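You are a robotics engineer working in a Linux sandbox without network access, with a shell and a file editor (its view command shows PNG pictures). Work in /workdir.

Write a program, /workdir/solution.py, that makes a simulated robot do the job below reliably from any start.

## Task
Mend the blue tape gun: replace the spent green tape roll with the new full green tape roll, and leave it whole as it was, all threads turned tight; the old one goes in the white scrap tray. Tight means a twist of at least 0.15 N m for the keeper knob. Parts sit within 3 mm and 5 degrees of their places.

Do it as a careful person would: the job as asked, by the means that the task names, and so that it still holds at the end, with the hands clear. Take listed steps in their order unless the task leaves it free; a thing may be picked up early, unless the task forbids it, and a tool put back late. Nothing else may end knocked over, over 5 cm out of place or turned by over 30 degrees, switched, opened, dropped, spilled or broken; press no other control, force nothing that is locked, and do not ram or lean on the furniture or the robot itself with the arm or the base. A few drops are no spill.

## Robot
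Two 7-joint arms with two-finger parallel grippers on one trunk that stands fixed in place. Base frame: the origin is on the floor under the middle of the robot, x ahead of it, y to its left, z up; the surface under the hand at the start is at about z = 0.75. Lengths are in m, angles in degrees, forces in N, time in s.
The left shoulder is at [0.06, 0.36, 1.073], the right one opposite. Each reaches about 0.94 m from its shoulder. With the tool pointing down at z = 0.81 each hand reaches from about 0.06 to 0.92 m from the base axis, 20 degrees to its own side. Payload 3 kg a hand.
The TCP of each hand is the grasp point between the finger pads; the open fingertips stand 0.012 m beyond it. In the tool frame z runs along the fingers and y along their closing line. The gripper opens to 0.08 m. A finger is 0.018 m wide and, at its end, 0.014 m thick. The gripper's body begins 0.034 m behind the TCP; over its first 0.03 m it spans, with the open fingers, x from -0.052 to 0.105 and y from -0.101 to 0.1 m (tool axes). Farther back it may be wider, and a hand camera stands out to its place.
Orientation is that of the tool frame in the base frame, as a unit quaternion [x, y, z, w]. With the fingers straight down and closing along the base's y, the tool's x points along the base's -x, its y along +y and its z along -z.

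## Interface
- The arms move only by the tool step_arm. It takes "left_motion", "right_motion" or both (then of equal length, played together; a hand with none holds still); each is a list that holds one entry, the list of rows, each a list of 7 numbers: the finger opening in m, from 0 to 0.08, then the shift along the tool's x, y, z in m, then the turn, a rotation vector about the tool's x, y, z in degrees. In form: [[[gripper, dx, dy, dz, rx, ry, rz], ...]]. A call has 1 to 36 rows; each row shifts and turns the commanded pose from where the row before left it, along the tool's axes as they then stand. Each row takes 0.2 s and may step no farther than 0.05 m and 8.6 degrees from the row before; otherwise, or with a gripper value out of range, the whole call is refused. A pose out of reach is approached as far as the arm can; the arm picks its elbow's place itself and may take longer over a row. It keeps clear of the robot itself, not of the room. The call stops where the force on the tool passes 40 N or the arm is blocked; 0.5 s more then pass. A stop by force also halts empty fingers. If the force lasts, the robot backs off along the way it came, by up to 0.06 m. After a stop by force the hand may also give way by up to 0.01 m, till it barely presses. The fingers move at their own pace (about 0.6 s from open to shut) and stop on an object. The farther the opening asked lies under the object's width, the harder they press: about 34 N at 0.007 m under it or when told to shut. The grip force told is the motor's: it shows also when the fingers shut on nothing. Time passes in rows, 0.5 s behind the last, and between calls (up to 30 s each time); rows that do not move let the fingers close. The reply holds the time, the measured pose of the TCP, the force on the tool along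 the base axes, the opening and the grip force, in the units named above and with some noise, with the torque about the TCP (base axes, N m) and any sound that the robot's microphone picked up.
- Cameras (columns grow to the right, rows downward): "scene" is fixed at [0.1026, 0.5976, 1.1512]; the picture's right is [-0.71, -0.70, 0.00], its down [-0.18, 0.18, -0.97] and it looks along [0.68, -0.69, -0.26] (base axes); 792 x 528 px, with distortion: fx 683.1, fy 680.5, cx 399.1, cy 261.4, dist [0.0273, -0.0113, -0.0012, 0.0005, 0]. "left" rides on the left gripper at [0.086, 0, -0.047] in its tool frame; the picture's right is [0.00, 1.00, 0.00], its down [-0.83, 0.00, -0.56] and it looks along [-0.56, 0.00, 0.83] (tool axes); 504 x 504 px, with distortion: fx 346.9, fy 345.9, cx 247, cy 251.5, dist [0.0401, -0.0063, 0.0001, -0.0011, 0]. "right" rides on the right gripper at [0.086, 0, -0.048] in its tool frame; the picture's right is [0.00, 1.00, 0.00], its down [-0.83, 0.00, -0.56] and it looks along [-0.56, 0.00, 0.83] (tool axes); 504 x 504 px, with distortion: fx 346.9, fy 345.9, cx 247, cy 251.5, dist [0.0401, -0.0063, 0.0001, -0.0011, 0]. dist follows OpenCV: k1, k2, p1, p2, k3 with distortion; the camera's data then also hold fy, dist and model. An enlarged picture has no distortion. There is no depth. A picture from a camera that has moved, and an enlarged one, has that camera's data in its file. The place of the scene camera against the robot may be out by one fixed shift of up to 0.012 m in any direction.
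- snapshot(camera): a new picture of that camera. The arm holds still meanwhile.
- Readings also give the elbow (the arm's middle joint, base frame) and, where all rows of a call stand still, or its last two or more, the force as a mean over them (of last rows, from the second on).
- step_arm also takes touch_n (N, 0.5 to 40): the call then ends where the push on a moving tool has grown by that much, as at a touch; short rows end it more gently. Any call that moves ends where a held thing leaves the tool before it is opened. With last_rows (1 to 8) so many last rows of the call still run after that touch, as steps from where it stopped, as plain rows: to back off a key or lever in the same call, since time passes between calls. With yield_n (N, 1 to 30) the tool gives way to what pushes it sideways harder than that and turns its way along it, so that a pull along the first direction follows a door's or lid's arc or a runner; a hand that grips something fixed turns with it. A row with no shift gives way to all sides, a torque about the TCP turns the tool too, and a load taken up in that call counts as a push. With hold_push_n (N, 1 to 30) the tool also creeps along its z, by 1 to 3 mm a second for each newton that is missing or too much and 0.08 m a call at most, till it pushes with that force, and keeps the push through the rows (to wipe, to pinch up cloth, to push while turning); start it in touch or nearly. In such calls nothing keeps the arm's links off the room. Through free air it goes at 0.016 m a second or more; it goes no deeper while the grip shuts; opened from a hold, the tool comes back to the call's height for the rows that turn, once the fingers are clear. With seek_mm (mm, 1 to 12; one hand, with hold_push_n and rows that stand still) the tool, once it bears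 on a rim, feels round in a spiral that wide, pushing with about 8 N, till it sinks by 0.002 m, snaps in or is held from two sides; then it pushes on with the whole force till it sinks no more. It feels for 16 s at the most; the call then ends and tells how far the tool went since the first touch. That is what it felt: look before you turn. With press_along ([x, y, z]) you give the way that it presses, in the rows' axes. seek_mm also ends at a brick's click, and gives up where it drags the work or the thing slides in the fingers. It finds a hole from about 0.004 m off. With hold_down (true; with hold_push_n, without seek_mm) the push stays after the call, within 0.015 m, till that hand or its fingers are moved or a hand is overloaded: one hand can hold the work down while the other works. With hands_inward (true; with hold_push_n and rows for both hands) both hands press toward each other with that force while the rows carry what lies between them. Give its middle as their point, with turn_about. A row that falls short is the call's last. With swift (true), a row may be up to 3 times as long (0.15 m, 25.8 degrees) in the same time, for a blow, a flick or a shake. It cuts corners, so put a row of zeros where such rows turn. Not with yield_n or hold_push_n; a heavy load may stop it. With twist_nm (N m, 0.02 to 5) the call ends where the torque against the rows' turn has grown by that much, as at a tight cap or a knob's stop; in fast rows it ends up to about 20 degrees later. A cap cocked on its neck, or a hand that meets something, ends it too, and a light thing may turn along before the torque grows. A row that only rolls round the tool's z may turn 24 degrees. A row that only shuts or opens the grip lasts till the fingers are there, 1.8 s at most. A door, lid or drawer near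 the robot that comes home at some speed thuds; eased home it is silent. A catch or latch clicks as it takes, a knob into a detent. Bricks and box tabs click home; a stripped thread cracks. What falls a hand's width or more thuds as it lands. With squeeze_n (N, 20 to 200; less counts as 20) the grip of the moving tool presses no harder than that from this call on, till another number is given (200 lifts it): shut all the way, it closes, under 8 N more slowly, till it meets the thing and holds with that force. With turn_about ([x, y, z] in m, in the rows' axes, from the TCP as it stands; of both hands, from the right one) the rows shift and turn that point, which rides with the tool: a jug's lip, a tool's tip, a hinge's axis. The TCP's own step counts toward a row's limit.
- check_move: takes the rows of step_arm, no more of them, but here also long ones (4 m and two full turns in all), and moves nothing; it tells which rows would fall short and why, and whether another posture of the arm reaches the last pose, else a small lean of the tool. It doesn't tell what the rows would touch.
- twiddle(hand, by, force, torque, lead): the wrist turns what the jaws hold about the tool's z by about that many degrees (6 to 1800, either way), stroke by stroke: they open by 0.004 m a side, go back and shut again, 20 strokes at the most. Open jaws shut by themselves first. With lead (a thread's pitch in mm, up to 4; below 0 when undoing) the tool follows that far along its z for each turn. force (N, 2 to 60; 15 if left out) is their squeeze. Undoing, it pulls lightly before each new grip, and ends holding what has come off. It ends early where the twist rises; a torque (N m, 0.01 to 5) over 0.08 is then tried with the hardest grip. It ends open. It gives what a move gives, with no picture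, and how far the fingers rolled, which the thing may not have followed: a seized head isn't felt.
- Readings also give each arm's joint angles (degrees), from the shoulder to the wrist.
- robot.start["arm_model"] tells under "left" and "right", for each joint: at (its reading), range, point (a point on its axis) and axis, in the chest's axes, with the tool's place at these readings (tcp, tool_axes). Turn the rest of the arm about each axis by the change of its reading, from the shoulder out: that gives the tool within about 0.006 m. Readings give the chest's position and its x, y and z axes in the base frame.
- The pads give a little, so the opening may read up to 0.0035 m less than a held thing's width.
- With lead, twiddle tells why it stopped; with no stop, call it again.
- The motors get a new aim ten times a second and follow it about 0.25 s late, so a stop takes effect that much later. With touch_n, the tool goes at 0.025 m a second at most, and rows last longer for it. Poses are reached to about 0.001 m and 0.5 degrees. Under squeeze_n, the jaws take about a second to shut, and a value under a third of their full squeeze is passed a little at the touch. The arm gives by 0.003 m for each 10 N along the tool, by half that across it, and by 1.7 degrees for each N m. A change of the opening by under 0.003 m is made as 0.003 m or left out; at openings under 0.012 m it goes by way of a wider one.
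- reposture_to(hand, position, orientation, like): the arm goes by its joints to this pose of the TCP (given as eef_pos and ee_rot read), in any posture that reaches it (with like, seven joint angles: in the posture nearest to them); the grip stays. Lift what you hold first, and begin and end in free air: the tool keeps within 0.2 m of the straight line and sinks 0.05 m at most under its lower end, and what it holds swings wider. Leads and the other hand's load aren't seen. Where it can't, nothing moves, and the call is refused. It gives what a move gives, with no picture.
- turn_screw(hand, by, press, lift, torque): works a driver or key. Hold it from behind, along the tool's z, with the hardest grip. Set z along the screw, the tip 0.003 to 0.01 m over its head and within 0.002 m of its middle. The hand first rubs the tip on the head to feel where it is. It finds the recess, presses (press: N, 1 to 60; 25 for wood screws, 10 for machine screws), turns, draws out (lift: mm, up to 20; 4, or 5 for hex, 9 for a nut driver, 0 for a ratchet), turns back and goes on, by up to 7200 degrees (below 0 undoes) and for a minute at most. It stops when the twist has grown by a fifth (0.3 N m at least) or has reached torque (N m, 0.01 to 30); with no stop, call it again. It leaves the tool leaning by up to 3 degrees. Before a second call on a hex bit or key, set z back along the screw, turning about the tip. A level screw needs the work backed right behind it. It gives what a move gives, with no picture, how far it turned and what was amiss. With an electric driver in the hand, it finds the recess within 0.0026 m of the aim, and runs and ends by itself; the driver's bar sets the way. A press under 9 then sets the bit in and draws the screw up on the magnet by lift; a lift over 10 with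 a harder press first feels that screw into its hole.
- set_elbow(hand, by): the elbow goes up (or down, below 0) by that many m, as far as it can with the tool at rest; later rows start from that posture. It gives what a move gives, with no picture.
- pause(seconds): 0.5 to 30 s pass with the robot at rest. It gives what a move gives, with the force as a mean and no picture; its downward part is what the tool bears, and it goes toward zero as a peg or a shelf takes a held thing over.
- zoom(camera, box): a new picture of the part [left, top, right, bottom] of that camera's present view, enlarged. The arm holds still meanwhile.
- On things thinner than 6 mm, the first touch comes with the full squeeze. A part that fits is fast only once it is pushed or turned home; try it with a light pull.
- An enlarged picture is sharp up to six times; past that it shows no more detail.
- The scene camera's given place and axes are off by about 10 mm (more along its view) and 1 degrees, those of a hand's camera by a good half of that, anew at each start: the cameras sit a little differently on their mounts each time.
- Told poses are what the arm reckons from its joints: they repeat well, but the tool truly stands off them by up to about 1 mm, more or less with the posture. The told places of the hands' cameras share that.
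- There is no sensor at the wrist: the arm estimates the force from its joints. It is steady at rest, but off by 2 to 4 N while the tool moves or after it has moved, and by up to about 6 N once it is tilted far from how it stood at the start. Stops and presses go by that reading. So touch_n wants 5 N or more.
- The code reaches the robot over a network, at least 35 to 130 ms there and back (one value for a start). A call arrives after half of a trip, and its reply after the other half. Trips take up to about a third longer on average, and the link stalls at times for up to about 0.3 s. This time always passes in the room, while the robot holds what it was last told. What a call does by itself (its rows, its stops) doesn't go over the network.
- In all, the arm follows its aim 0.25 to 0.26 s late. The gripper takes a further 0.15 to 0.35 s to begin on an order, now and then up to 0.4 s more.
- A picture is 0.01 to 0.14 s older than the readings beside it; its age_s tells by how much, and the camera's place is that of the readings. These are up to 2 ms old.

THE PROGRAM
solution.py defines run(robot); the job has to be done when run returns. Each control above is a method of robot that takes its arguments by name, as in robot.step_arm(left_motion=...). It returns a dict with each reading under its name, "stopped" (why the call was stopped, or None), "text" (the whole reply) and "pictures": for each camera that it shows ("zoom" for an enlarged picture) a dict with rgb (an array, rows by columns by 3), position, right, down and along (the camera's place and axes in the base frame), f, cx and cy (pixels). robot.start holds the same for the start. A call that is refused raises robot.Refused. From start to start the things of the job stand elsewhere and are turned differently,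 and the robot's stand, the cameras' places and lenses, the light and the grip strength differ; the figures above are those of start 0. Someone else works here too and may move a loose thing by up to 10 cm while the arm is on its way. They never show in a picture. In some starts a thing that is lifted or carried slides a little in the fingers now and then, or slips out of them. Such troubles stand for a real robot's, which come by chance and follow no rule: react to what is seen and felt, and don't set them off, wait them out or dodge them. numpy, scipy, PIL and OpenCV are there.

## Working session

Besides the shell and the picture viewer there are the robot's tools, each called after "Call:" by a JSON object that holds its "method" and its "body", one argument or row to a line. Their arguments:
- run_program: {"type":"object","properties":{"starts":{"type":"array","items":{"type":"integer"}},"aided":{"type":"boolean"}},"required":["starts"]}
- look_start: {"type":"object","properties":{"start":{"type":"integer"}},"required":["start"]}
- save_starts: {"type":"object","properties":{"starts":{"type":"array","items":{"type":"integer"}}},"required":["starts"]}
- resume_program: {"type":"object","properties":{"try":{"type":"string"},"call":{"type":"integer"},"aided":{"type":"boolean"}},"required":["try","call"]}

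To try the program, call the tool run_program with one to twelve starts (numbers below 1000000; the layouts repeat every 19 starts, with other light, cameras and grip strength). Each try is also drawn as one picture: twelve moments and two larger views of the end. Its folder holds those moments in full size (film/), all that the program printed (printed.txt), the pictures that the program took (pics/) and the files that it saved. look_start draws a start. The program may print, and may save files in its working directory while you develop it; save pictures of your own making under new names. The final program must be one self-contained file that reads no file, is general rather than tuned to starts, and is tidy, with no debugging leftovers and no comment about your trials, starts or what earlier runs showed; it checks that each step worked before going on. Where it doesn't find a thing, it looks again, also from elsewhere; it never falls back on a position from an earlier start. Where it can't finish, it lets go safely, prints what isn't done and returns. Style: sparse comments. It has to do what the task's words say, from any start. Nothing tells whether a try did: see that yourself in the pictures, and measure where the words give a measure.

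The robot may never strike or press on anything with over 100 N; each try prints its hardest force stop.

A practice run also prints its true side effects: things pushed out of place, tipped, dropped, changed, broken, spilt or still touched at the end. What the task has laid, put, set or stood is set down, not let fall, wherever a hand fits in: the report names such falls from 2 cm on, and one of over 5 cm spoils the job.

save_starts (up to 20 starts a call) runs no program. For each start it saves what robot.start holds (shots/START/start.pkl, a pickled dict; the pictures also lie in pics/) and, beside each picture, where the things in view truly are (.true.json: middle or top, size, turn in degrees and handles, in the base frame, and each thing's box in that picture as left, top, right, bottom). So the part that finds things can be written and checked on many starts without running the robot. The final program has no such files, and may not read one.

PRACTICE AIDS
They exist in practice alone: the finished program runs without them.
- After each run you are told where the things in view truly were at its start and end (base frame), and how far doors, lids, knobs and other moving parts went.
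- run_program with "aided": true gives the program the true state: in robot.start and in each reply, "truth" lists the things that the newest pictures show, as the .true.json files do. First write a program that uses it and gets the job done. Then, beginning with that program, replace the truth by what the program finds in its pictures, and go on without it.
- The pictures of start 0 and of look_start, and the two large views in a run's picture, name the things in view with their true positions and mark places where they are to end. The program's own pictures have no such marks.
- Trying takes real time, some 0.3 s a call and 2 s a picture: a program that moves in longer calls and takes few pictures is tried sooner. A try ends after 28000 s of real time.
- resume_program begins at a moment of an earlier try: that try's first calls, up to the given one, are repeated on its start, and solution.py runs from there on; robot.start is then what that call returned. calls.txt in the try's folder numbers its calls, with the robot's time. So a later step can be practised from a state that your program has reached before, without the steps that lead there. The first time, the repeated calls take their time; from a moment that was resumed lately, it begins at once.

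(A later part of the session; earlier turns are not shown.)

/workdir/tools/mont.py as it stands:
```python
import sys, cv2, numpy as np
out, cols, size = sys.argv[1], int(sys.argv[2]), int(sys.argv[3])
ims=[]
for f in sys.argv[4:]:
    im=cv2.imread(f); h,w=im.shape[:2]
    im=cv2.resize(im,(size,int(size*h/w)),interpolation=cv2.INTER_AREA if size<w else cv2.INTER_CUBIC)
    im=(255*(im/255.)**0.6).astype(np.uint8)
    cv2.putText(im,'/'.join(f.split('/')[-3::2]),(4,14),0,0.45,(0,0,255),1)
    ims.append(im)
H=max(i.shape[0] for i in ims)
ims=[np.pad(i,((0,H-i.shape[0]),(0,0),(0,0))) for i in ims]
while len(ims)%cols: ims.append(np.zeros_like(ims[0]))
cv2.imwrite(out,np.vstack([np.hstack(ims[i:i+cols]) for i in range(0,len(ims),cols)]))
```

Call:
{"method": "run_program", "body": {
  "starts": [19,20,22,23,24,25,26,28,32,35,36,37],
  "aided": true
}}

```text
start 19: the program ran to its end; ended at 94 s after 64 calls; force stops 0; side effects: none; picture: runs/008_start19/film.png
truly, at the start (base frame, m): blue tape gun middle [0.741, -0.01, 0.792], turned -91.0 degrees; full green tape roll middle [0.863, 0.312, 0.774], turned 111.0 degrees; keeper knob middle [0.702, -0.077, 0.822], turned -91.0 degrees; spent green tape roll middle [0.702, -0.077, 0.787], turned -91.0 degrees; white scrap tray top [0.659, -0.278, 0.754], turned -101.0 degrees; white scrap tray middle [0.659, -0.278, 0.767], turned -101.0 degrees; ball of used tape middle [0.628, 0.185, 0.762], turned 10.0 degrees; ball of used tape middle [0.602, 0.335, 0.762], turned -90.0 degrees; ball of used tape middle [0.682, 0.275, 0.762], turned -40.0 degrees; empty tape core middle [0.638, 0.44, 0.774], turned -50.0 degrees; marker pen middle [0.615, 0.07, 0.759], turned -86.0 degrees
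truly, at the end (base frame, m): blue tape gun middle [0.742, -0.01, 0.792], turned -92.0 degrees; full green tape roll middle [0.942, 0.283, 0.774], turned 105.0 degrees; keeper knob middle [0.701, -0.076, 0.822], turned -92.0 degrees; spent green tape roll middle [0.701, -0.076, 0.787], turned -92.0 degrees; white scrap tray top [0.659, -0.278, 0.754], turned -101.0 degrees; marker pen middle [0.615, 0.07, 0.759], turned -86.0 degrees; ball of used tape middle [0.628, 0.185, 0.762], turned 10.0 degrees; ball of used tape middle [0.682, 0.275, 0.762], turned -40.0 degrees; tape gun middle [0.981, 0.029, 0.78], turned -48.0 degrees; tape gun brake nut middle [1.007, -0.069, 0.801], turned to 0.0 degrees (shut 0.0, open 180.0); ball of used tape middle [0.602, 0.335, 0.762], turned -90.0 degrees; nearly used up tape roll middle [1.007, -0.069, 0.782], turned -90.0 degrees; tape gun hub middle [1.007, -0.069, 0.775], turned to -0.0 degrees (shut 0.0, open 360.0); tape middle [0.967, -0.184, 0.774], turned to 0.0 degrees (shut 0.0, open 75.0); empty tape core middle [0.638, 0.44, 0.774], turned -50.0 degrees; tape middle [0.943, -0.226, 0.774], turned to 0.0 degrees (shut 0.0, open 75.0)
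truly, parts that move: tape turns from 0 (shut) to 75 (open) degrees: 0 at the start, 0 to 0 on the way, 0 at the end; tape turns from 0 (shut) to 75 (open) degrees: 0 at the start, 0 to 0 on the way, 0 at the end; tape gun brake nut turns from 0 (shut) to 180 (open) degrees: 0 at the start, 0 to 0 on the way, 0 at the end; tape turns from 0 (shut) to 75 (open) degrees: 0 at the start, 0 to 0 on the way, 0 at the end; tape turns from 0 (shut) to 75 (open) degrees: 0 at the start, 0 to 0 on the way, 0 at the end; tape turns from 0 (shut) to 75 (open) degrees: 0 at the start, 0 to 0 on the way, 0 at the end; tape turns from 0 (shut) to 75 (open) degrees: 0 at the start, 0 to 0 on the way, 0 at the end; tape turns from 0 (shut) to 75 (open) degrees: 0 at the start, 0 to 0 on the way, 0 at the end

start 20: the program ran to its end; ended at 102 s after 64 calls; force stops 0; side effects: none; picture: runs/008_start20/film.png
truly, at the start (base frame, m): blue tape gun middle [0.793, -0.078, 0.792], turned -84.0 degrees; full green tape roll middle [0.898, 0.238, 0.774], turned -100.0 degrees; keeper knob middle [0.762, -0.149, 0.822], turned -84.0 degrees; spent green tape roll middle [0.762, -0.149, 0.787], turned -84.0 degrees; white scrap tray top [0.714, -0.323, 0.754], turned -98.0 degrees; ball of used tape middle [0.652, 0.285, 0.762], turned -90.0 degrees; ball of used tape middle [0.678, 0.135, 0.762], turned 10.0 degrees; white scrap tray middle [0.714, -0.323, 0.767], turned -98.0 degrees; ball of used tape middle [0.732, 0.225, 0.762], turned -40.0 degrees; marker pen middle [0.665, 0.02, 0.759], turned -86.0 degrees; empty tape core middle [0.688, 0.39, 0.774], turned -50.0 degrees
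truly, at the end (base frame, m): blue tape gun middle [0.794, -0.077, 0.792], turned -85.0 degrees; full green tape roll middle [0.55, -0.047, 0.774], turned -99.0 degrees; keeper knob middle [0.762, -0.148, 0.822], turned -85.0 degrees; spent green tape roll middle [0.762, -0.148, 0.787], turned -85.0 degrees; white scrap tray top [0.714, -0.323, 0.754], turned -98.0 degrees; marker pen middle [0.665, 0.02, 0.759], turned -86.0 degrees; ball of used tape middle [0.678, 0.135, 0.762], turned 10.0 degrees; ball of used tape middle [0.732, 0.225, 0.762], turned -40.0 degrees; tape gun middle [1.031, -0.021, 0.78], turned -48.0 degrees; tape gun brake nut middle [1.057, -0.119, 0.801], turned to 0.0 degrees (shut 0.0, open 180.0); ball of used tape middle [0.652, 0.285, 0.762], turned -90.0 degrees; nearly used up tape roll middle [1.057, -0.119, 0.782], turned -90.0 degrees; tape gun hub middle [1.057, -0.119, 0.775], turned to -0.0 degrees (shut 0.0, open 360.0); tape middle [1.017, -0.234, 0.774], turned to 0.0 degrees (shut 0.0, open 75.0); white scrap tray middle [0.714, -0.323, 0.767], turned -98.0 degrees; empty tape core middle [0.688, 0.39, 0.774], turned -50.0 degrees
truly, parts that move: tape turns from 0 (shut) to 75 (open) degrees: 0 at the start, 0 to 0 on the way, 0 at the end; tape gun brake nut turns from 0 (shut) to 180 (open) degrees: 0 at the start, 0 to 0 on the way, 0 at the end; tape gun hub turns from 0 (shut) to 360 (open) degrees: -0 at the start, -0 to -0 on the way, -0 at the end; tape turns from 0 (shut) to 75 (open) degrees: 0 at the start, 0 to 0 on the way, 0 at the end; tape turns from 0 (shut) to 75 (open) degrees: 0 at the start, 0 to 0 on the way, 0 at the end; tape turns from 0 (shut) to 75 (open) degrees: 0 at the start, 0 to 0 on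 the way, 0 at the end; tape turns from 0 (shut) to 75 (open) degrees: 0 at the start, 0 to 0 on the way, 0 at the end; tape turns from 0 (shut) to 75 (open) degrees: 0 at the start, 0 to 0 on the way, 0 at the end

start 22: the program ran to its end; ended at 99 s after 64 calls; force stops 0; side effects: none; picture: runs/008_start22/film.png
truly, at the start (base frame, m): blue tape gun middle [0.686, -0.08, 0.792], turned -91.0 degrees; full green tape roll middle [0.75, 0.282, 0.774], turned -75.0 degrees; keeper knob middle [0.647, -0.146, 0.822], turned -91.0 degrees; spent green tape roll middle [0.647, -0.146, 0.787], turned -91.0 degrees; white scrap tray top [0.622, -0.357, 0.754], turned -115.0 degrees; white scrap tray middle [0.622, -0.357, 0.767], turned -115.0 degrees; ball of used tape middle [0.578, 0.135, 0.762], turned 10.0 degrees; ball of used tape middle [0.552, 0.285, 0.762], turned -90.0 degrees; ball of used tape middle [0.632, 0.225, 0.762], turned -40.0 degrees; marker pen middle [0.565, 0.02, 0.759], turned -86.0 degrees; empty tape core middle [0.588, 0.39, 0.774], turned -50.0 degrees; tape middle [0.895, -0.288, 0.774], turned to 0.0 degrees (shut 0.0, open 75.0); tape middle [0.893, -0.276, 0.774], turned to 0.0 degrees (shut 0.0, open 75.0); tape middle [0.901, -0.299, 0.774], turned to 0.0 degrees (shut 0.0, open 75.0); tape middle [0.894, -0.263, 0.774], turned to 0.0 degrees (shut 0.0, open 75.0); tape middle [0.909, -0.309, 0.774], turned to 0.0 degrees (shut 0.0, open 75.0)
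truly, at the end (base frame, m): blue tape gun middle [0.688, -0.08, 0.792], turned -93.0 degrees; full green tape roll middle [0.437, -0.046, 0.774], turned -75.0 degrees; keeper knob middle [0.646, -0.145, 0.822], turned -93.0 degrees; spent green tape roll middle [0.646, -0.145, 0.787], turned -93.0 degrees; white scrap tray top [0.622, -0.357, 0.754], turned -115.0 degrees; marker pen middle [0.565, 0.02, 0.759], turned -86.0 degrees; ball of used tape middle [0.578, 0.135, 0.762], turned 10.0 degrees; ball of used tape middle [0.632, 0.225, 0.762], turned -40.0 degrees; tape gun middle [0.931, -0.021, 0.78], turned -48.0 degrees; tape gun brake nut middle [0.957, -0.119, 0.801], turned to 0.0 degrees (shut 0.0, open 180.0); nearly used up tape roll middle [0.957, -0.119, 0.782], turned -90.0 degrees; tape gun hub middle [0.957, -0.119, 0.775], turned to -0.0 degrees (shut 0.0, open 360.0); tape gun guide middle [0.998, -0.024, 0.782], turned to -0.0 degrees (shut 0.0, open 45.0); ball of used tape middle [0.552, 0.285, 0.762], turned -90.0 degrees; white scrap tray middle [0.622, -0.357, 0.767], turned -115.0 degrees; tape gun roller middle [1.02, -0.04, 0.781], turned to -0.0 degrees (shut 0.0, open 360.0)
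truly, parts that move: tape turns from 0 (shut) to 75 (open) degrees: 0 at the start, 0 to 0 on the way, 0 at the end; tape turns from 0 (shut) to 75 (open) degrees: 0 at the start, 0 to 0 on the way, 0 at the end; tape turns from 0 (shut) to 75 (open) degrees: 0 at the start, 0 to 0 on the way, 0 at the end; tape turns from 0 (shut) to 75 (open) degrees: 0 at the start, 0 to 0 on the way, 0 at the end; tape turns from 0 (shut) to 75 (open) degrees: 0 at the start, 0 to 0 on the way, 0 at the end; tape turns from 0 (shut) to 75 (open) degrees: 0 at the start, 0 to 0 on the way, 0 at the end; tape gun brake nut turns from 0 (shut) to 180 (open) degrees: 0 at the start, 0 to 0 on the way, 0 at the end; tape turns from 0 (shut) to 75 (open) degrees: 0 at the start, 0 to 0 on the way, 0 at the end

start 23: the program ran to its end; ended at 99 s after 64 calls; force stops 0; side effects: none; picture: runs/008_start23/film.png
truly, at the start (base frame, m): blue tape gun middle [0.7, 0.057, 0.792], turned -89.0 degrees; full green tape roll middle [0.778, 0.301, 0.774], turned 22.0 degrees; keeper knob middle [0.664, -0.011, 0.822], turned -89.0 degrees; spent green tape roll middle [0.664, -0.011, 0.787], turned -89.0 degrees; white scrap tray top [0.583, -0.268, 0.754], turned -73.0 degrees; ball of used tape middle [0.578, 0.185, 0.762], turned 10.0 degrees; ball of used tape middle [0.552, 0.335, 0.762], turned -90.0 degrees; ball of used tape middle [0.632, 0.275, 0.762], turned -40.0 degrees; white scrap tray middle [0.583, -0.268, 0.767], turned -73.0 degrees; empty tape core middle [0.588, 0.44, 0.774], turned -50.0 degrees; marker pen middle [0.565, 0.07, 0.759], turned -86.0 degrees; tape middle [0.901, -0.249, 0.774], turned to 0.0 degrees (shut 0.0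, open 75.0); tape middle [0.907, -0.192, 0.774], turned to 0.0 degrees (shut 0.0, open 75.0); tape middle [0.917, -0.184, 0.774], turned to 0.0 degrees (shut 0.0, open 75.0); spare tape roll middle [0.938, -0.224, 0.774], turned -90.0 degrees; tape middle [0.915, -0.082, 0.781], turned to 0.0 degrees (shut 0.0, open 75.0)
truly, at the end (base frame, m): blue tape gun middle [0.701, 0.057, 0.792], turned -91.0 degrees; full green tape roll middle [0.454, 0.087, 0.774], turned 21.0 degrees; keeper knob middle [0.662, -0.01, 0.822], turned -91.0 degrees; spent green tape roll middle [0.663, -0.01, 0.787], turned -91.0 degrees; white scrap tray top [0.583, -0.268, 0.754], turned -73.0 degrees; ball of used tape middle [0.578, 0.185, 0.762], turned 10.0 degrees; ball of used tape middle [0.632, 0.275, 0.762], turned -40.0 degrees; marker pen middle [0.565, 0.07, 0.759], turned -86.0 degrees; ball of used tape middle [0.552, 0.335, 0.762], turned -90.0 degrees; tape gun middle [0.931, 0.029, 0.78], turned -48.0 degrees; empty tape core middle [0.588, 0.44, 0.774], turned -50.0 degrees; tape gun brake nut middle [0.957, -0.069, 0.801], turned to 0.0 degrees (shut 0.0, open 180.0); nearly used up tape roll middle [0.957, -0.069, 0.782], turned -90.0 degrees; tape gun hub middle [0.957, -0.069, 0.775], turned to -0.0 degrees (shut 0.0, open 360.0); white scrap tray middle [0.583, -0.268, 0.767], turned -73.0 degrees; used roll tape end middle [0.998, -0.082, 0.782], turned to 0.0 degrees (shut 0.0, open 75.0)
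truly, parts that move: tape turns from 0 (shut) to 75 (open) degrees: 0 at the start, 0 to 0 on the way, 0 at the end; tape turns from 0 (shut) to 75 (open) degrees: 0 at the start, 0 to 0 on the way, 0 at the end; tape turns from 0 (shut) to 75 (open) degrees: 0 at the start, 0 to 0 on the way, 0 at the end; tape turns from 0 (shut) to 75 (open) degrees: 0 at the start, 0 to 0 on the way, 0 at the end; tape turns from 0 (shut) to 75 (open) degrees: 0 at the start, 0 to 0 on the way, 0 at the end; tape turns from 0 (shut) to 75 (open) degrees: 0 at the start, 0 to 0 on the way, 0 at the end; tape turns from 0 (shut) to 75 (open) degrees: 0 at the start, 0 to 0 on the way, 0 at the end; tape turns from 0 (shut) to 75 (open) degrees: 0 at the start, 0 to 0 on the way, 0 at the end

start 24: the program ran to its end; ended at 99 s after 64 calls; force stops 0; side effects: none; picture: runs/008_start24/film.png
truly, at the start (base frame, m): blue tape gun middle [0.654, 0.039, 0.792], turned -90.0 degrees; full green tape roll middle [0.715, 0.376, 0.774], turned 27.0 degrees; keeper knob middle [0.616, -0.029, 0.822], turned -90.0 degrees; spent green tape roll middle [0.616, -0.029, 0.787], turned -90.0 degrees; white scrap tray top [0.529, -0.249, 0.754], turned -72.0 degrees; white scrap tray middle [0.529, -0.249, 0.767], turned -72.0 degrees; ball of used tape middle [0.528, 0.235, 0.762], turned 10.0 degrees; ball of used tape middle [0.582, 0.325, 0.762], turned -40.0 degrees; marker pen middle [0.515, 0.12, 0.759], turned -86.0 degrees; ball of used tape middle [0.502, 0.385, 0.762], turned -90.0 degrees; empty tape core middle [0.538, 0.49, 0.774], turned -50.0 degrees; tape middle [0.843, -0.176, 0.774], turned to 0.0 degrees (shut 0.0, open 75.0);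 tape middle [0.844, -0.163, 0.774], turned to 0.0 degrees (shut 0.0, open 75.0); tape middle [0.857, -0.142, 0.774], turned to 0.0 degrees (shut 0.0, open 75.0)
truly, at the end (base frame, m): blue tape gun middle [0.654, 0.039, 0.792], turned -91.0 degrees; full green tape roll middle [0.405, 0.072, 0.774], turned 27.0 degrees; keeper knob middle [0.615, -0.028, 0.822], turned -91.0 degrees; spent green tape roll middle [0.615, -0.028, 0.787], turned -91.0 degrees; white scrap tray top [0.529, -0.249, 0.754], turned -72.0 degrees; marker pen middle [0.515, 0.12, 0.759], turned -86.0 degrees; ball of used tape middle [0.528, 0.235, 0.762], turned 10.0 degrees; ball of used tape middle [0.582, 0.325, 0.762], turned -40.0 degrees; tape gun middle [0.881, 0.079, 0.78], turned -48.0 degrees; tape middle [0.877, 0.013, 0.781], turned to 0.0 degrees (shut 0.0, open 75.0); tape gun brake nut middle [0.907, -0.019, 0.801], turned to 0.0 degrees (shut 0.0, open 180.0); tape gun guide middle [0.948, 0.076, 0.782], turned to -0.0 degrees (shut 0.0, open 45.0); nearly used up tape roll middle [0.907, -0.019, 0.782], turned -90.0 degrees; tape gun hub middle [0.907, -0.019, 0.775], turned to -0.0 degrees (shut 0.0, open 360.0); ball of used tape middle [0.502, 0.385, 0.762], turned -90.0 degrees; used roll tape end middle [0.948, -0.032, 0.782], turned to 0.0 degrees (shut 0.0, open 75.0)
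truly, parts that move: tape turns from 0 (shut) to 75 (open) degrees: 0 at the start, 0 to 0 on the way, 0 at the end; tape turns from 0 (shut) to 75 (open) degrees: 0 at the start, 0 to 0 on the way, 0 at the end; tape turns from 0 (shut) to 75 (open) degrees: 0 at the start, 0 to 0 on the way, 0 at the end; tape turns from 0 (shut) to 75 (open) degrees: 0 at the start, 0 to 0 on the way, 0 at the end; tape turns from 0 (shut) to 75 (open) degrees: 0 at the start, 0 to 0 on the way, 0 at the end; tape turns from 0 (shut) to 75 (open) degrees: 0 at the start, 0 to 0 on the way, 0 at the end; tape turns from 0 (shut) to 75 (open) degrees: 0 at the start, 0 to 0 on the way, 0 at the end; tape turns from 0 (shut) to 75 (open) degrees: 0 at the start, 0 to 0 on the way, 0 at the end

start 25: the program ran to its end; ended at 94 s after 64 calls; force stops 4, the hardest at 40 N; side effects: none; picture: runs/008_start25/film.png
truly, at the start (base frame, m): blue tape gun middle [0.66, -0.178, 0.792], turned -90.0 degrees; full green tape roll middle [0.753, 0.175, 0.774], turned 50.0 degrees; keeper knob middle [0.622, -0.246, 0.822], turned -90.0 degrees; spent green tape roll middle [0.622, -0.246, 0.787], turned -90.0 degrees; white scrap tray top [0.572, -0.461, 0.754], turned -111.0 degrees; ball of used tape middle [0.582, 0.125, 0.762], turned -40.0 degrees; ball of used tape middle [0.528, 0.035, 0.762], turned 10.0 degrees; ball of used tape middle [0.502, 0.185, 0.762], turned -90.0 degrees; empty tape core middle [0.538, 0.29, 0.774], turned -50.0 degrees; marker pen middle [0.515, -0.08, 0.759], turned -86.0 degrees; white scrap tray middle [0.572, -0.461, 0.767], turned -111.0 degrees; tape gun middle [0.881, -0.121, 0.78], turned -48.0 degrees
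truly, at the end (base frame, m): blue tape gun middle [0.662, -0.178, 0.792], turned -92.0 degrees; full green tape roll middle [0.382, -0.219, 0.774], turned 50.0 degrees; keeper knob middle [0.622, -0.244, 0.822], turned -92.0 degrees; spent green tape roll middle [0.622, -0.244, 0.787], turned -92.0 degrees; white scrap tray top [0.572, -0.461, 0.754], turned -111.0 degrees; marker pen middle [0.515, -0.08, 0.759], turned -86.0 degrees; ball of used tape middle [0.528, 0.035, 0.762], turned 10.0 degrees; tape gun middle [0.881, -0.121, 0.78], turned -48.0 degrees; ball of used tape middle [0.582, 0.125, 0.762], turned -40.0 degrees; tape middle [0.865, -0.232, 0.781], turned to 0.0 degrees (shut 0.0, open 75.0); white scrap tray middle [0.572, -0.461, 0.767], turned -111.0 degrees; tape middle [0.87, -0.243, 0.782], turned to 0.0 degrees (shut 0.0, open 75.0); tape gun brake nut middle [0.907, -0.219, 0.801], turned to 0.0 degrees (shut 0.0, open 180.0); tape middle [0.878, -0.252, 0.782], turned to 0.0 degrees (shut 0.0, open 75.0); nearly used up tape roll middle [0.907, -0.219, 0.782], turned -90.0 degrees; tape gun guide middle [0.948, -0.124, 0.782], turned to -0.0 degrees (shut 0.0, open 45.0)
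truly, parts that move: tape turns from 0 (shut) to 75 (open) degrees: 0 at the start, 0 to 0 on the way, 0 at the end; tape turns from 0 (shut) to 75 (open) degrees: 0 at the start, 0 to 0 on the way, 0 at the end; tape turns from 0 (shut) to 75 (open) degrees: 0 at the start, 0 to 0 on the way, 0 at the end; tape turns from 0 (shut) to 75 (open) degrees: 0 at the start, 0 to 0 on the way, 0 at the end; tape turns from 0 (shut) to 75 (open) degrees: 0 at the start, 0 to 0 on the way, 0 at the end; tape turns from 0 (shut) to 75 (open) degrees: 0 at the start, 0 to 0 on the way, 0 at the end; tape turns from 0 (shut) to 75 (open) degrees: 0 at the start, 0 to 0 on the way, 0 at the end; tape turns from 0 (shut) to 75 (open) degrees: 0 at the start, 0 to 0 on the way, 0 at the end

start 26: the program ran to its end; ended at 99 s after 64 calls; force stops 0; side effects: none; picture: runs/008_start26/film.png
truly, at the start (base frame, m): blue tape gun middle [0.655, -0.132, 0.792], turned -89.0 degrees; full green tape roll middle [0.762, 0.247, 0.774], turned 145.0 degrees; keeper knob middle [0.618, -0.2, 0.822], turned -89.0 degrees; spent green tape roll middle [0.618, -0.2, 0.787], turned -89.0 degrees; white scrap tray top [0.566, -0.391, 0.754], turned -75.0 degrees; white scrap tray middle [0.566, -0.391, 0.767], turned -75.0 degrees; ball of used tape middle [0.528, 0.085, 0.762], turned 10.0 degrees; marker pen middle [0.515, -0.03, 0.759], turned -86.0 degrees; ball of used tape middle [0.502, 0.235, 0.762], turned -90.0 degrees; ball of used tape middle [0.582, 0.175, 0.762], turned -40.0 degrees; empty tape core middle [0.538, 0.34, 0.774], turned -50.0 degrees
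truly, at the end (base frame, m): blue tape gun middle [0.655, -0.131, 0.792], turned -90.0 degrees; full green tape roll middle [0.406, -0.099, 0.774], turned 147.0 degrees; keeper knob middle [0.617, -0.199, 0.822], turned -90.0 degrees; spent green tape roll middle [0.617, -0.199, 0.787], turned -90.0 degrees; white scrap tray top [0.566, -0.391, 0.754], turned -75.0 degrees; marker pen middle [0.515, -0.03, 0.759], turned -86.0 degrees; ball of used tape middle [0.528, 0.085, 0.762], turned 10.0 degrees; tape gun middle [0.881, -0.071, 0.78], turned -48.0 degrees; ball of used tape middle [0.582, 0.175, 0.762], turned -40.0 degrees; white scrap tray middle [0.566, -0.391, 0.767], turned -75.0 degrees; tape gun brake nut middle [0.907, -0.169, 0.801], turned to 0.0 degrees (shut 0.0, open 180.0); nearly used up tape roll middle [0.907, -0.169, 0.782], turned -90.0 degrees; tape gun hub middle [0.907, -0.169, 0.775], turned to -0.0 degrees (shut 0.0, open 360.0); tape gun guide middle [0.948, -0.074, 0.782], turned to -0.0 degrees (shut 0.0, open 45.0); tape gun roller middle [0.97, -0.09, 0.781], turned to -0.0 degrees (shut 0.0, open 360.0); ball of used tape middle [0.502, 0.235, 0.762], turned -90.0 degrees
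truly, parts that move: tape turns from 0 (shut) to 75 (open) degrees: 0 at the start, 0 to 0 on the way, 0 at the end; tape gun brake nut turns from 0 (shut) to 180 (open) degrees: 0 at the start, 0 to 0 on the way, 0 at the end; tape turns from 0 (shut) to 75 (open) degrees: 0 at the start, 0 to 0 on the way, 0 at the end; tape turns from 0 (shut) to 75 (open) degrees: 0 at the start, 0 to 0 on the way, 0 at the end; tape turns from 0 (shut) to 75 (open) degrees: 0 at the start, 0 to 0 on the way, 0 at the end; tape turns from 0 (shut) to 75 (open) degrees: 0 at the start, 0 to 0 on the way, 0 at the end; tape turns from 0 (shut) to 75 (open) degrees: 0 at the start, 0 to 0 on the way, 0 at the end; tape turns from 0 (shut) to 75 (open) degrees: 0 at the start, 0 to 0 on the way, 0 at the end

start 28: the program ran to its end; ended at 93 s after 64 calls; force stops 1, the hardest at 40 N; side effects: none; picture: runs/008_start28/film.png
truly, at the start (base frame, m): blue tape gun middle [0.8, -0.116, 0.792], turned -94.0 degrees; full green tape roll middle [0.857, 0.193, 0.774], turned -118.0 degrees; keeper knob middle [0.758, -0.181, 0.822], turned -94.0 degrees; spent green tape roll middle [0.758, -0.181, 0.787], turned -94.0 degrees; white scrap tray top [0.731, -0.406, 0.754], turned -83.0 degrees; ball of used tape middle [0.678, 0.085, 0.762], turned 10.0 degrees; marker pen middle [0.665, -0.03, 0.759], turned -86.0 degrees; ball of used tape middle [0.652, 0.235, 0.762], turned -90.0 degrees; ball of used tape middle [0.732, 0.175, 0.762], turned -40.0 degrees; white scrap tray middle [0.731, -0.406, 0.767], turned -83.0 degrees; empty tape core middle [0.688, 0.34, 0.774], turned -50.0 degrees
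truly, at the end (base frame, m): blue tape gun middle [0.801, -0.116, 0.792], turned -94.0 degrees; full green tape roll middle [0.838, 0.282, 0.774], turned -156.0 degrees; keeper knob middle [0.758, -0.181, 0.822], turned -94.0 degrees; spent green tape roll middle [0.758, -0.18, 0.787], turned -94.0 degrees; white scrap tray top [0.731, -0.406, 0.754], turned -83.0 degrees; marker pen middle [0.665, -0.03, 0.759], turned -86.0 degrees; ball of used tape middle [0.678, 0.085, 0.762], turned 10.0 degrees; tape gun middle [1.031, -0.071, 0.78], turned -48.0 degrees; ball of used tape middle [0.732, 0.175, 0.762], turned -40.0 degrees; tape middle [1.027, -0.137, 0.781], turned to 0.0 degrees (shut 0.0, open 75.0); tape gun brake nut middle [1.057, -0.169, 0.801], turned to 0.0 degrees (shut 0.0, open 180.0); tape gun guide middle [1.097, -0.074, 0.782], turned to -0.0 degrees (shut 0.0, open 45.0); nearly used up tape roll middle [1.057, -0.169, 0.782], turned -90.0 degrees; tape gun hub middle [1.057, -0.169, 0.775], turned to -0.0 degrees (shut 0.0, open 360.0); ball of used tape middle [0.652, 0.235, 0.762], turned -90.0 degrees; tape middle [1.017, -0.284, 0.774], turned to 0.0 degrees (shut 0.0, open 75.0)
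truly, parts that move: tape turns from 0 (shut) to 75 (open) degrees: 0 at the start, 0 to 0 on the way, 0 at the end; tape turns from 0 (shut) to 75 (open) degrees: 0 at the start, 0 to 0 on the way, 0 at the end; tape turns from 0 (shut) to 75 (open) degrees: 0 at the start, 0 to 0 on the way, 0 at the end; tape gun brake nut turns from 0 (shut) to 180 (open) degrees: 0 at the start, 0 to 0 on the way, 0 at the end; tape turns from 0 (shut) to 75 (open) degrees: 0 at the start, 0 to 0 on the way, 0 at the end; tape turns from 0 (shut) to 75 (open) degrees: 0 at the start, 0 to 0 on the way, 0 at the end; tape turns from 0 (shut) to 75 (open) degrees: 0 at the start, 0 to 0 on the way, 0 at the end; tape turns from 0 (shut) to 75 (open) degrees: 0 at the start, 0 to 0 on the way, 0 at the end

start 32: the program ran to its end; ended at 95 s after 64 calls; force stops 0; side effects: none; picture: runs/008_start32/film.png
truly, at the start (base frame, m): blue tape gun middle [0.639, -0.021, 0.792], turned -95.0 degrees; full green tape roll middle [0.715, 0.317, 0.774], turned 58.0 degrees; keeper knob middle [0.595, -0.086, 0.822], turned -95.0 degrees; spent green tape roll middle [0.595, -0.086, 0.787], turned -95.0 degrees; white scrap tray top [0.535, -0.281, 0.754], turned -65.0 degrees; ball of used tape middle [0.528, 0.185, 0.762], turned 10.0 degrees; ball of used tape middle [0.582, 0.275, 0.762], turned -40.0 degrees; white scrap tray middle [0.535, -0.281, 0.767], turned -65.0 degrees; marker pen middle [0.515, 0.07, 0.759], turned -86.0 degrees; ball of used tape middle [0.502, 0.335, 0.762], turned -90.0 degrees; empty tape core middle [0.538, 0.44, 0.774], turned -50.0 degrees; tape gun middle [0.881, 0.029, 0.78], turned -48.0 degrees
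truly, at the end (base frame, m): blue tape gun middle [0.64, -0.021, 0.792], turned -96.0 degrees; full green tape roll middle [0.384, 0.016, 0.774], turned 60.0 degrees; keeper knob middle [0.595, -0.084, 0.822], turned -96.0 degrees; spent green tape roll middle [0.595, -0.085, 0.787], turned -96.0 degrees; white scrap tray top [0.535, -0.281, 0.754], turned -65.0 degrees; marker pen middle [0.515, 0.07, 0.759], turned -86.0 degrees; ball of used tape middle [0.528, 0.185, 0.762], turned 10.0 degrees; ball of used tape middle [0.582, 0.275, 0.762], turned -40.0 degrees; tape gun middle [0.881, 0.029, 0.78], turned -48.0 degrees; tape gun brake nut middle [0.907, -0.069, 0.801], turned to 0.0 degrees (shut 0.0, open 180.0); nearly used up tape roll middle [0.907, -0.069, 0.782], turned -90.0 degrees; tape gun hub middle [0.907, -0.069, 0.775], turned to -0.0 degrees (shut 0.0, open 360.0); ball of used tape middle [0.502, 0.335, 0.762], turned -90.0 degrees; white scrap tray middle [0.535, -0.281, 0.767], turned -65.0 degrees; tape middle [0.867, -0.184, 0.774], turned to 0.0 degrees (shut 0.0, open 75.0); empty tape core middle [0.538, 0.44, 0.774], turned -50.0 degrees
truly, parts that move: tape turns from 0 (shut) to 75 (open) degrees: 0 at the start, 0 to 0 on the way, 0 at the end; spare roll tape end turns from 0 (shut) to 75 (open) degrees: 0 at the start, 0 to 0 on the way, 0 at the end; tape turns from 0 (shut) to 75 (open) degrees: 0 at the start, 0 to 0 on the way, 0 at the end; tape turns from 0 (shut) to 75 (open) degrees: 0 at the start, 0 to 0 on the way, 0 at the end; tape turns from 0 (shut) to 75 (open) degrees: 0 at the start, 0 to 0 on the way, 0 at the end; tape turns from 0 (shut) to 75 (open) degrees: 0 at the start, 0 to 0 on the way, 0 at the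 end; tape turns from 0 (shut) to 75 (open) degrees: 0 at the start, 0 to 0 on the way, 0 at the end; tape turns from 0 (shut) to 75 (open) degrees: 0 at the start, 0 to 0 on the way, 0 at the end

start 35: the program ran to its end; ended at 101 s after 64 calls; force stops 2, the hardest at 42 N; side effects: none; picture: runs/008_start35/film.png
truly, at the start (base frame, m): blue tape gun middle [0.651, -0.186, 0.792], turned -85.0 degrees; full green tape roll middle [0.774, 0.111, 0.774], turned -158.0 degrees; keeper knob middle [0.62, -0.257, 0.822], turned -85.0 degrees; spent green tape roll middle [0.62, -0.257, 0.787], turned -85.0 degrees; white scrap tray top [0.542, -0.458, 0.754], turned -73.0 degrees; white scrap tray middle [0.542, -0.458, 0.767], turned -73.0 degrees; ball of used tape middle [0.528, 0.035, 0.762], turned 10.0 degrees; marker pen middle [0.515, -0.08, 0.759], turned -86.0 degrees; ball of used tape middle [0.502, 0.185, 0.762], turned -90.0 degrees; ball of used tape middle [0.582, 0.125, 0.762], turned -40.0 degrees; empty tape core middle [0.538, 0.29, 0.774], turned -50.0 degrees
truly, at the end (base frame, m): blue tape gun middle [0.653, -0.186, 0.792], turned -86.0 degrees; full green tape roll middle [0.443, -0.072, 0.774], turned -162.0 degrees; keeper knob middle [0.619, -0.256, 0.822], turned -86.0 degrees; spent green tape roll middle [0.619, -0.256, 0.787], turned -86.0 degrees; white scrap tray top [0.542, -0.458, 0.754], turned -73.0 degrees; marker pen middle [0.515, -0.08, 0.759], turned -86.0 degrees; ball of used tape middle [0.528, 0.035, 0.762], turned 10.0 degrees; tape gun middle [0.881, -0.121, 0.78], turned -48.0 degrees; ball of used tape middle [0.582, 0.125, 0.762], turned -40.0 degrees; white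 scrap tray middle [0.542, -0.458, 0.767], turned -73.0 degrees; tape middle [0.863, -0.22, 0.781], turned to 0.0 degrees (shut 0.0, open 75.0); tape middle [0.865, -0.232, 0.781], turned to 0.0 degrees (shut 0.0, open 75.0); tape middle [0.87, -0.243, 0.782], turned to 0.0 degrees (shut 0.0, open 75.0); tape gun brake nut middle [0.907, -0.219, 0.801], turned to 0.0 degrees (shut 0.0, open 180.0); tape middle [0.878, -0.252, 0.782], turned to 0.0 degrees (shut 0.0, open 75.0); nearly used up tape roll middle [0.907, -0.219, 0.782], turned -90.0 degrees
truly, parts that move: tape turns from 0 (shut) to 75 (open) degrees: 0 at the start, 0 to 0 on the way, 0 at the end; tape turns from 0 (shut) to 75 (open) degrees: 0 at the start, 0 to 0 on the way, 0 at the end; tape turns from 0 (shut) to 75 (open) degrees: 0 at the start, 0 to 0 on the way, 0 at the end; tape turns from 0 (shut) to 75 (open) degrees: 0 at the start, 0 to 0 on the way, 0 at the end; tape turns from 0 (shut) to 75 (open) degrees: 0 at the start, 0 to 0 on the way, 0 at the end; tape turns from 0 (shut) to 75 (open) degrees: 0 at the start, 0 to 0 on the way, 0 at the end; tape turns from 0 (shut) to 75 (open) degrees: 0 at the start, 0 to 0 on the way, 0 at the end; tape turns from 0 (shut) to 75 (open) degrees: 0 at the start, 0 to 0 on the way, 0 at the end

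start 36: the program crashed; ended at 0 s after 1 calls; force stops 0; side effects: none; picture: runs/008_start36/film.png
truly, at the start (base frame, m): blue tape gun middle [0.638, 0.0, 0.792], turned -94.0 degrees; full green tape roll middle [0.768, 0.278, 0.774], turned -52.0 degrees; keeper knob middle [0.595, -0.065, 0.822], turned -94.0 degrees; spent green tape roll middle [0.595, -0.065, 0.787], turned -94.0 degrees; white scrap tray top [0.626, -0.272, 0.754], turned -94.0 degrees; white scrap tray middle [0.626, -0.272, 0.767], turned -94.0 degrees; ball of used tape middle [0.582, 0.275, 0.762], turned -40.0 degrees; ball of used tape middle [0.502, 0.335, 0.762], turned -90.0 degrees; empty tape core middle [0.538, 0.44, 0.774], turned -50.0 degrees; ball of used tape middle [0.528, 0.185, 0.762], turned 10.0 degrees; tape middle [0.843, -0.226, 0.774], turned to 0.0 degrees (shut 0.0, open 75.0); tape middle [0.844, -0.213, 0.774], turned to 0.0 degrees (shut 0.0, open 75.0); tape middle [0.849, -0.202, 0.774], turned to 0.0 degrees (shut 0.0, open 75.0); tape middle [0.851, -0.249, 0.774], turned to 0.0 degrees (shut 0.0, open 75.0); marker pen middle [0.515, 0.07, 0.759], turned -86.0 degrees; tape middle [0.857, -0.192, 0.774], turned to 0.0 degrees (shut 0.0, open 75.0)
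truly, at the end (base frame, m): blue tape gun middle [0.638, 0.0, 0.792], turned -94.0 degrees; full green tape roll middle [0.768, 0.278, 0.774], turned -52.0 degrees; keeper knob middle [0.595, -0.065, 0.822], turned -94.0 degrees; spent green tape roll middle [0.595, -0.065, 0.787], turned -94.0 degrees; white scrap tray top [0.626, -0.272, 0.754], turned -94.0 degrees; white scrap tray middle [0.626, -0.272, 0.767], turned -94.0 degrees; ball of used tape middle [0.582, 0.275, 0.762], turned -40.0 degrees; ball of used tape middle [0.502, 0.335, 0.762], turned -90.0 degrees; empty tape core middle [0.538, 0.44, 0.774], turned -50.0 degrees; ball of used tape middle [0.528, 0.185, 0.762], turned 10.0 degrees; tape middle [0.843, -0.226, 0.774], turned to 0.0 degrees (shut 0.0, open 75.0); tape middle [0.845, -0.238, 0.774], turned to 0.0 degrees (shut 0.0, open 75.0); tape middle [0.849, -0.202, 0.774], turned to 0.0 degrees (shut 0.0, open 75.0); tape middle [0.851, -0.249, 0.774], turned to 0.0 degrees (shut 0.0, open 75.0); marker pen middle [0.515, 0.07, 0.759], turned -86.0 degrees; tape middle [0.857, -0.192, 0.774], turned to 0.0 degrees (shut 0.0, open 75.0)
truly, parts that move: tape turns from 0 (shut) to 75 (open) degrees: 0 at the start, 0 to 0 on the way, 0 at the end; tape turns from 0 (shut) to 75 (open) degrees: 0 at the start, 0 to 0 on the way, 0 at the end; tape turns from 0 (shut) to 75 (open) degrees: 0 at the start, 0 to 0 on the way, 0 at the end; tape turns from 0 (shut) to 75 (open) degrees: 0 at the start, 0 to 0 on the way, 0 at the end; tape turns from 0 (shut) to 75 (open) degrees: 0 at the start, 0 to 0 on the way, 0 at the end; tape turns from 0 (shut) to 75 (open) degrees: 0 at the start, 0 to 0 on the way, 0 at the end
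Traceback (most recent call last):
  File "solution.py", line 121, in run
    L.move([0.52,0.30,1.10],0); shot(L,'survey')
    ~~~~~~^^^^^^^^^^^^^^^^^^^^
  File "solution.py", line 81, in move
    ok = self.play(rows + [[self.grip, 0, 0, 0, 0, 0, 0]] * rest, **options)
  File "solution.py", line 57, in play
    reply = self.note(self.robot.step_arm(**{self.side + "_motion": [part]}, **options))
                      ~~~~~~~~~~~~~~~~~~~^^^^^^^^^^^^^^^^^^^^^^^^^^^^^^^^^^^^^^^^^^^^^^
Refused: 0.0801 is not a number from 0 to 0.08

start 37: the program ran to its end; ended at 103 s after 64 calls; force stops 0; side effects: none; picture: runs/008_start37/film.png
truly, at the start (base frame, m): blue tape gun middle [0.636, 0.003, 0.792], turned -87.0 degrees; full green tape roll middle [0.743, 0.407, 0.774], turned -65.0 degrees; keeper knob middle [0.601, -0.067, 0.822], turned -87.0 degrees; spent green tape roll middle [0.601, -0.067, 0.787], turned -87.0 degrees; white scrap tray top [0.528, -0.251, 0.754], turned -67.0 degrees; ball of used tape middle [0.528, 0.235, 0.762], turned 10.0 degrees; marker pen middle [0.515, 0.12, 0.759], turned -86.0 degrees; ball of used tape middle [0.582, 0.325, 0.762], turned -40.0 degrees; ball of used tape middle [0.502, 0.385, 0.762], turned -90.0 degrees; white scrap tray middle [0.528, -0.251, 0.767], turned -67.0 degrees; tape gun middle [0.881, 0.079, 0.78], turned -48.0 degrees; empty tape core middle [0.538, 0.49, 0.774], turned -50.0 degrees; tape middle [0.87, 0.003, 0.781], turned to 0.0 degrees (shut 0.0, open 75.0); tape middle [0.877, 0.013, 0.781], turned to 0.0 degrees (shut 0.0, open 75.0); tape middle [0.865, -0.008, 0.781], turned to 0.0 degrees (shut 0.0, open 75.0); tape middle [0.863, -0.02, 0.781], turned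 to 0.0 degrees (shut 0.0, open 75.0)
truly, at the end (base frame, m): blue tape gun middle [0.636, 0.003, 0.792], turned -88.0 degrees; full green tape roll middle [0.39, 0.032, 0.774], turned -65.0 degrees; keeper knob middle [0.601, -0.066, 0.822], turned -88.0 degrees; spent green tape roll middle [0.601, -0.066, 0.787], turned -88.0 degrees; white scrap tray top [0.528, -0.251, 0.754], turned -67.0 degrees; marker pen middle [0.515, 0.12, 0.759], turned -86.0 degrees; ball of used tape middle [0.528, 0.235, 0.762], turned 10.0 degrees; ball of used tape middle [0.582, 0.325, 0.762], turned -40.0 degrees; tape gun middle [0.881, 0.079, 0.78], turned -48.0 degrees; nearly used up tape roll middle [0.907, -0.019, 0.782], turned -90.0 degrees; tape gun hub middle [0.907, -0.019, 0.775], turned to -0.0 degrees (shut 0.0, open 360.0); tape gun guide middle [0.948, 0.076, 0.782], turned to -0.0 degrees (shut 0.0, open 45.0); ball of used tape middle [0.502, 0.385, 0.762], turned -90.0 degrees; white scrap tray middle [0.528, -0.251, 0.767], turned -67.0 degrees; empty tape core middle [0.538, 0.49, 0.774], turned -50.0 degrees
truly, parts that move: tape turns from 0 (shut) to 75 (open) degrees: 0 at the start, 0 to 0 on the way, 0 at the end; tape turns from 0 (shut) to 75 (open) degrees: 0 at the start, 0 to 0 on the way, 0 at the end; tape turns from 0 (shut) to 75 (open) degrees: 0 at the start, 0 to 0 on the way, 0 at the end; tape turns from 0 (shut) to 75 (open) degrees: 0 at the start, 0 to 0 on the way, 0 at the end; tape turns from 0 (shut) to 75 (open) degrees: 0 at the start, 0 to 0 on the way, 0 at the end; tape turns from 0 (shut) to 75 (open) degrees: 0 at the start, 0 to 0 on the way, 0 at the end; tape turns from 0 (shut) to 75 (open) degrees: 0 at the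 start, 0 to 0 on the way, 0 at the end; tape turns from 0 (shut) to 75 (open) degrees: 0 at the start, 0 to 0 on the way, 0 at the end
```

```bash
cd /workdir; for s in 19 28 25 35; do echo == $s; grep -E 'shot|!!' runs/008_start$s/log.txt | sed -E 's/keeper.*\| full/full/; s/\["(left|right) joints.*//' | cut -c1-130 | awk '{k=$0; sub(/.*full/,"",k); if (k!=p) print; p=k}' | head -12; done; for s in 20 22 23 24 26 32 37; do echo $s $(grep '   rel' runs/008_start$s/log.txt | sed -E 's/ +rel//; s/\] \[[^]]*\]/]/; s/ +/ /g' | awk '{$NF="";$(NF-1)=""; print}' | sed -n '1p;2p;6p;8p;9p;13p' | tr '\n' ';'); done
```

```text
== 19
  shot d001_survey full [0.863, 0.312, 0.774] 111.0 0
  shot d011_new_lo full [0.905, 0.3, 0.774] 109.0 0
  shot d012_new_held full [0.942, 0.283, 0.774] 105.0 0
   !! None ['right hand out of reach, approached as far as the arm can: row 16 (row 16: the arm is stretched; short by 0.039 m and
  shot d015_new_hi full [0.942, 0.283, 0.774] 105.0 0
   !! None ['right hand out of reach, approached as far as the arm can: row 1 (row 1: the arm is stretched; short by 0.012 m and 0
  shot d016_new_lo full [0.942, 0.283, 0.774] 105.0 0
   !! None ['right hand out of reach, approached as far as the arm can: row 1 (row 1: the arm is stretched; short by 0.005 m and 0
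   !! None ['right hand out of reach, approached as far as the arm can: row 1 (row 1: the arm is stretched; short by 0.006 m and 0
  shot d017_new_held full [0.942, 0.283, 0.774] 105.0 0
   !! None ['right hand out of reach, approached as far as the arm can: row 1 (row 1: the arm is stretched; short by 0.013 m and 0
   !! None ['right hand out of reach, approached as far as the arm can: row 1 (row 1: the arm is stretched; short by 0.011 m and 0
== 28
  shot d001_survey full [0.857, 0.193, 0.774] -118.0 0
  shot d011_new_lo full [0.839, 0.252, 0.774] -118.0 0
   !! stopped in row 1 (left hand): the force on the tool passed its limit at 40 N (the readings are from after the stop); the com
  shot d012_new_held full [0.838, 0.282, 0.774] -156.0 0
   !! None ['right hand out of reach, approached as far as the arm can: row 17 (row 17: the arm is stretched; short by 0.043 m and
  shot d015_new_hi full [0.838, 0.282, 0.774] -156.0 0
   !! None ['right hand out of reach, approached as far as the arm can: row 1 (row 1: the arm is stretched; short by 0.011 m and 0
  shot d016_new_lo full [0.838, 0.282, 0.774] -156.0 0
   !! None ['right hand out of reach, approached as far as the arm can: row 1 (row 1: the arm is stretched; short by 0.004 m and 0
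   !! None ['right hand out of reach, approached as far as the arm can: row 1 (row 1: the arm is stretched; short by 0.005 m and 0
  shot d017_new_held full [0.838, 0.282, 0.774] -156.0 0
   !! None ['right hand out of reach, approached as far as the arm can: row 1 (row 1: the arm is stretched; short by 0.012 m and 0
== 25
  shot d001_survey full [0.753, 0.175, 0.774] 50.0 0
  shot d012_new_held full [0.753, 0.175, 0.831] 50.0 0
  shot d013_new_held full [0.411, -0.146, 0.831] 50.0 0
   !! stopped in row 1 (left hand): the force on the tool changed by as much as was asked; the commanded pose now lies on the row'
  shot d014_new_set full [0.411, -0.146, 0.774] 50.0 0
  shot d016_new_lo full [0.388, -0.19, 0.774] 47.0 0
   !! stopped in row 6 (right hand): the force on the tool passed its limit at 40 N (the readings are from after the stop); the co
   !! stopped in row 1 (right hand): the force on the tool passed its limit at 40 N (the readings are from after the stop); the co
  shot d017_new_held full [0.379, -0.218, 0.774] 50.0 0
   !! stopped in row 7 (right hand): the force on the tool passed its limit at 40 N (the readings are from after the stop); the co
   !! stopped in row 1 (right hand): the force on the tool changed by as much as was asked; the commanded pose now lies on the row
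   !! stopped in row 1 (right hand): the force on the tool passed its limit at 40 N (the readings are from after the stop); the co
== 35
  shot d001_survey full [0.774, 0.111, 0.774] -158.0 0
  shot d012_new_held full [0.773, 0.112, 0.831] -157.0 0
  shot d013_new_held full [0.41, -0.157, 0.83] -158.0 0
   !! stopped in row 1 (left hand): the force on the tool changed by as much as was asked; the commanded pose now lies on the row'
  shot d014_new_set full [0.41, -0.156, 0.774] -158.0 0
  shot d016_new_lo full [0.432, -0.1, 0.774] -158.0 0
   !! stopped in row 8 (right hand): the force on the tool passed its limit at 42 N (the readings are from after the stop); the co
  shot d017_new_held full [0.441, -0.072, 0.774] -163.0 0
   !! stopped in row 7 (right hand): the force on the tool passed its limit at 40 N (the readings are from after the stop); the co
   !! stopped in row 1 (right hand): the force on the tool changed by as much as was asked; the commanded pose now lies on the row
  shot d019_gun_hi full [0.443, -0.072, 0.774] -162.0 0
20 [-0.9 43.6 13.9] 8 ;[-2. 44.1 14.5] 8 ;[-1.2 43.1 14. ] 1 ;[ -0.7 -42.7 15.2] 0 ;[ 0.2 -43.1 15.1] 0 ;[ -0.2 -43. 15.4] 0 ;
22 [ 0.2 43.9 13.5] 0 ;[ 0.1 44. 13.7] 0 ;[ 0. 44.3 13.8] 1 ;[ -0.3 -43.8 13.8] 0 ;[ -1. -43.6 14. ] 0 ;[ -0.3 -43.4 14.2] 0 ;
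23 [-0.1 44.1 13.8] 0 ;[-0.1 43.8 14.2] 0 ;[-0.5 43.8 13.9] 0 ;[ -0.1 -43.3 13.3] 0 ;[ -0.2 -43.9 13.6] 1 ;[ 0.1 -43.4 13.9] 0 ;
24 [-0.9 43.3 14.4] 0 ;[-0.2 43.4 13.8] 0 ;[ 0. 43.2 14.3] 0 ;[ 0.8 -43.5 16.1] 0 ;[ 0.8 -43.7 16.5] 0 ;[ 0.7 -44. 16.3] 0 ;
26 [-0.1 43.3 13.6] 0 ;[-0. 44.2 13.7] 0 ;[ 0.1 44.1 14.3] 0 ;[ 0.9 -43.7 14.8] 0 ;[ 1.1 -43.8 15.6] 0 ;[ 1.2 -43.3 14.6] 0 ;
32 [ 0.6 43.4 12.9] 0 ;[ 0.7 43.6 13. ] 0 ;[ 0.8 44.3 13.1] 0 ;[ 0.8 -43.5 16.1] 0 ;[ 0.1 -44.1 16.4] 0 ;[ -0.7 -43.8 16.4] 0 ;
37 [-1. 44. 13.5] 0 ;[-0.4 44.4 13.2] 0 ;[-0.7 44.2 13.5] 0 ;[ -0. -44. 15.9] 0 ;[ 0.4 -43.4 16.4] 0 ;[ 0.6 -43.5 15.4] 0 ;
```

```bash
cd /workdir/runs && python3 ../tools/mont.py ../view/a.png 6 280 008_start*/d002*.png 008_start19/d009*.png 008_start*/d007*.png 008_start25/d009*.png
```

```text
(no output)
```

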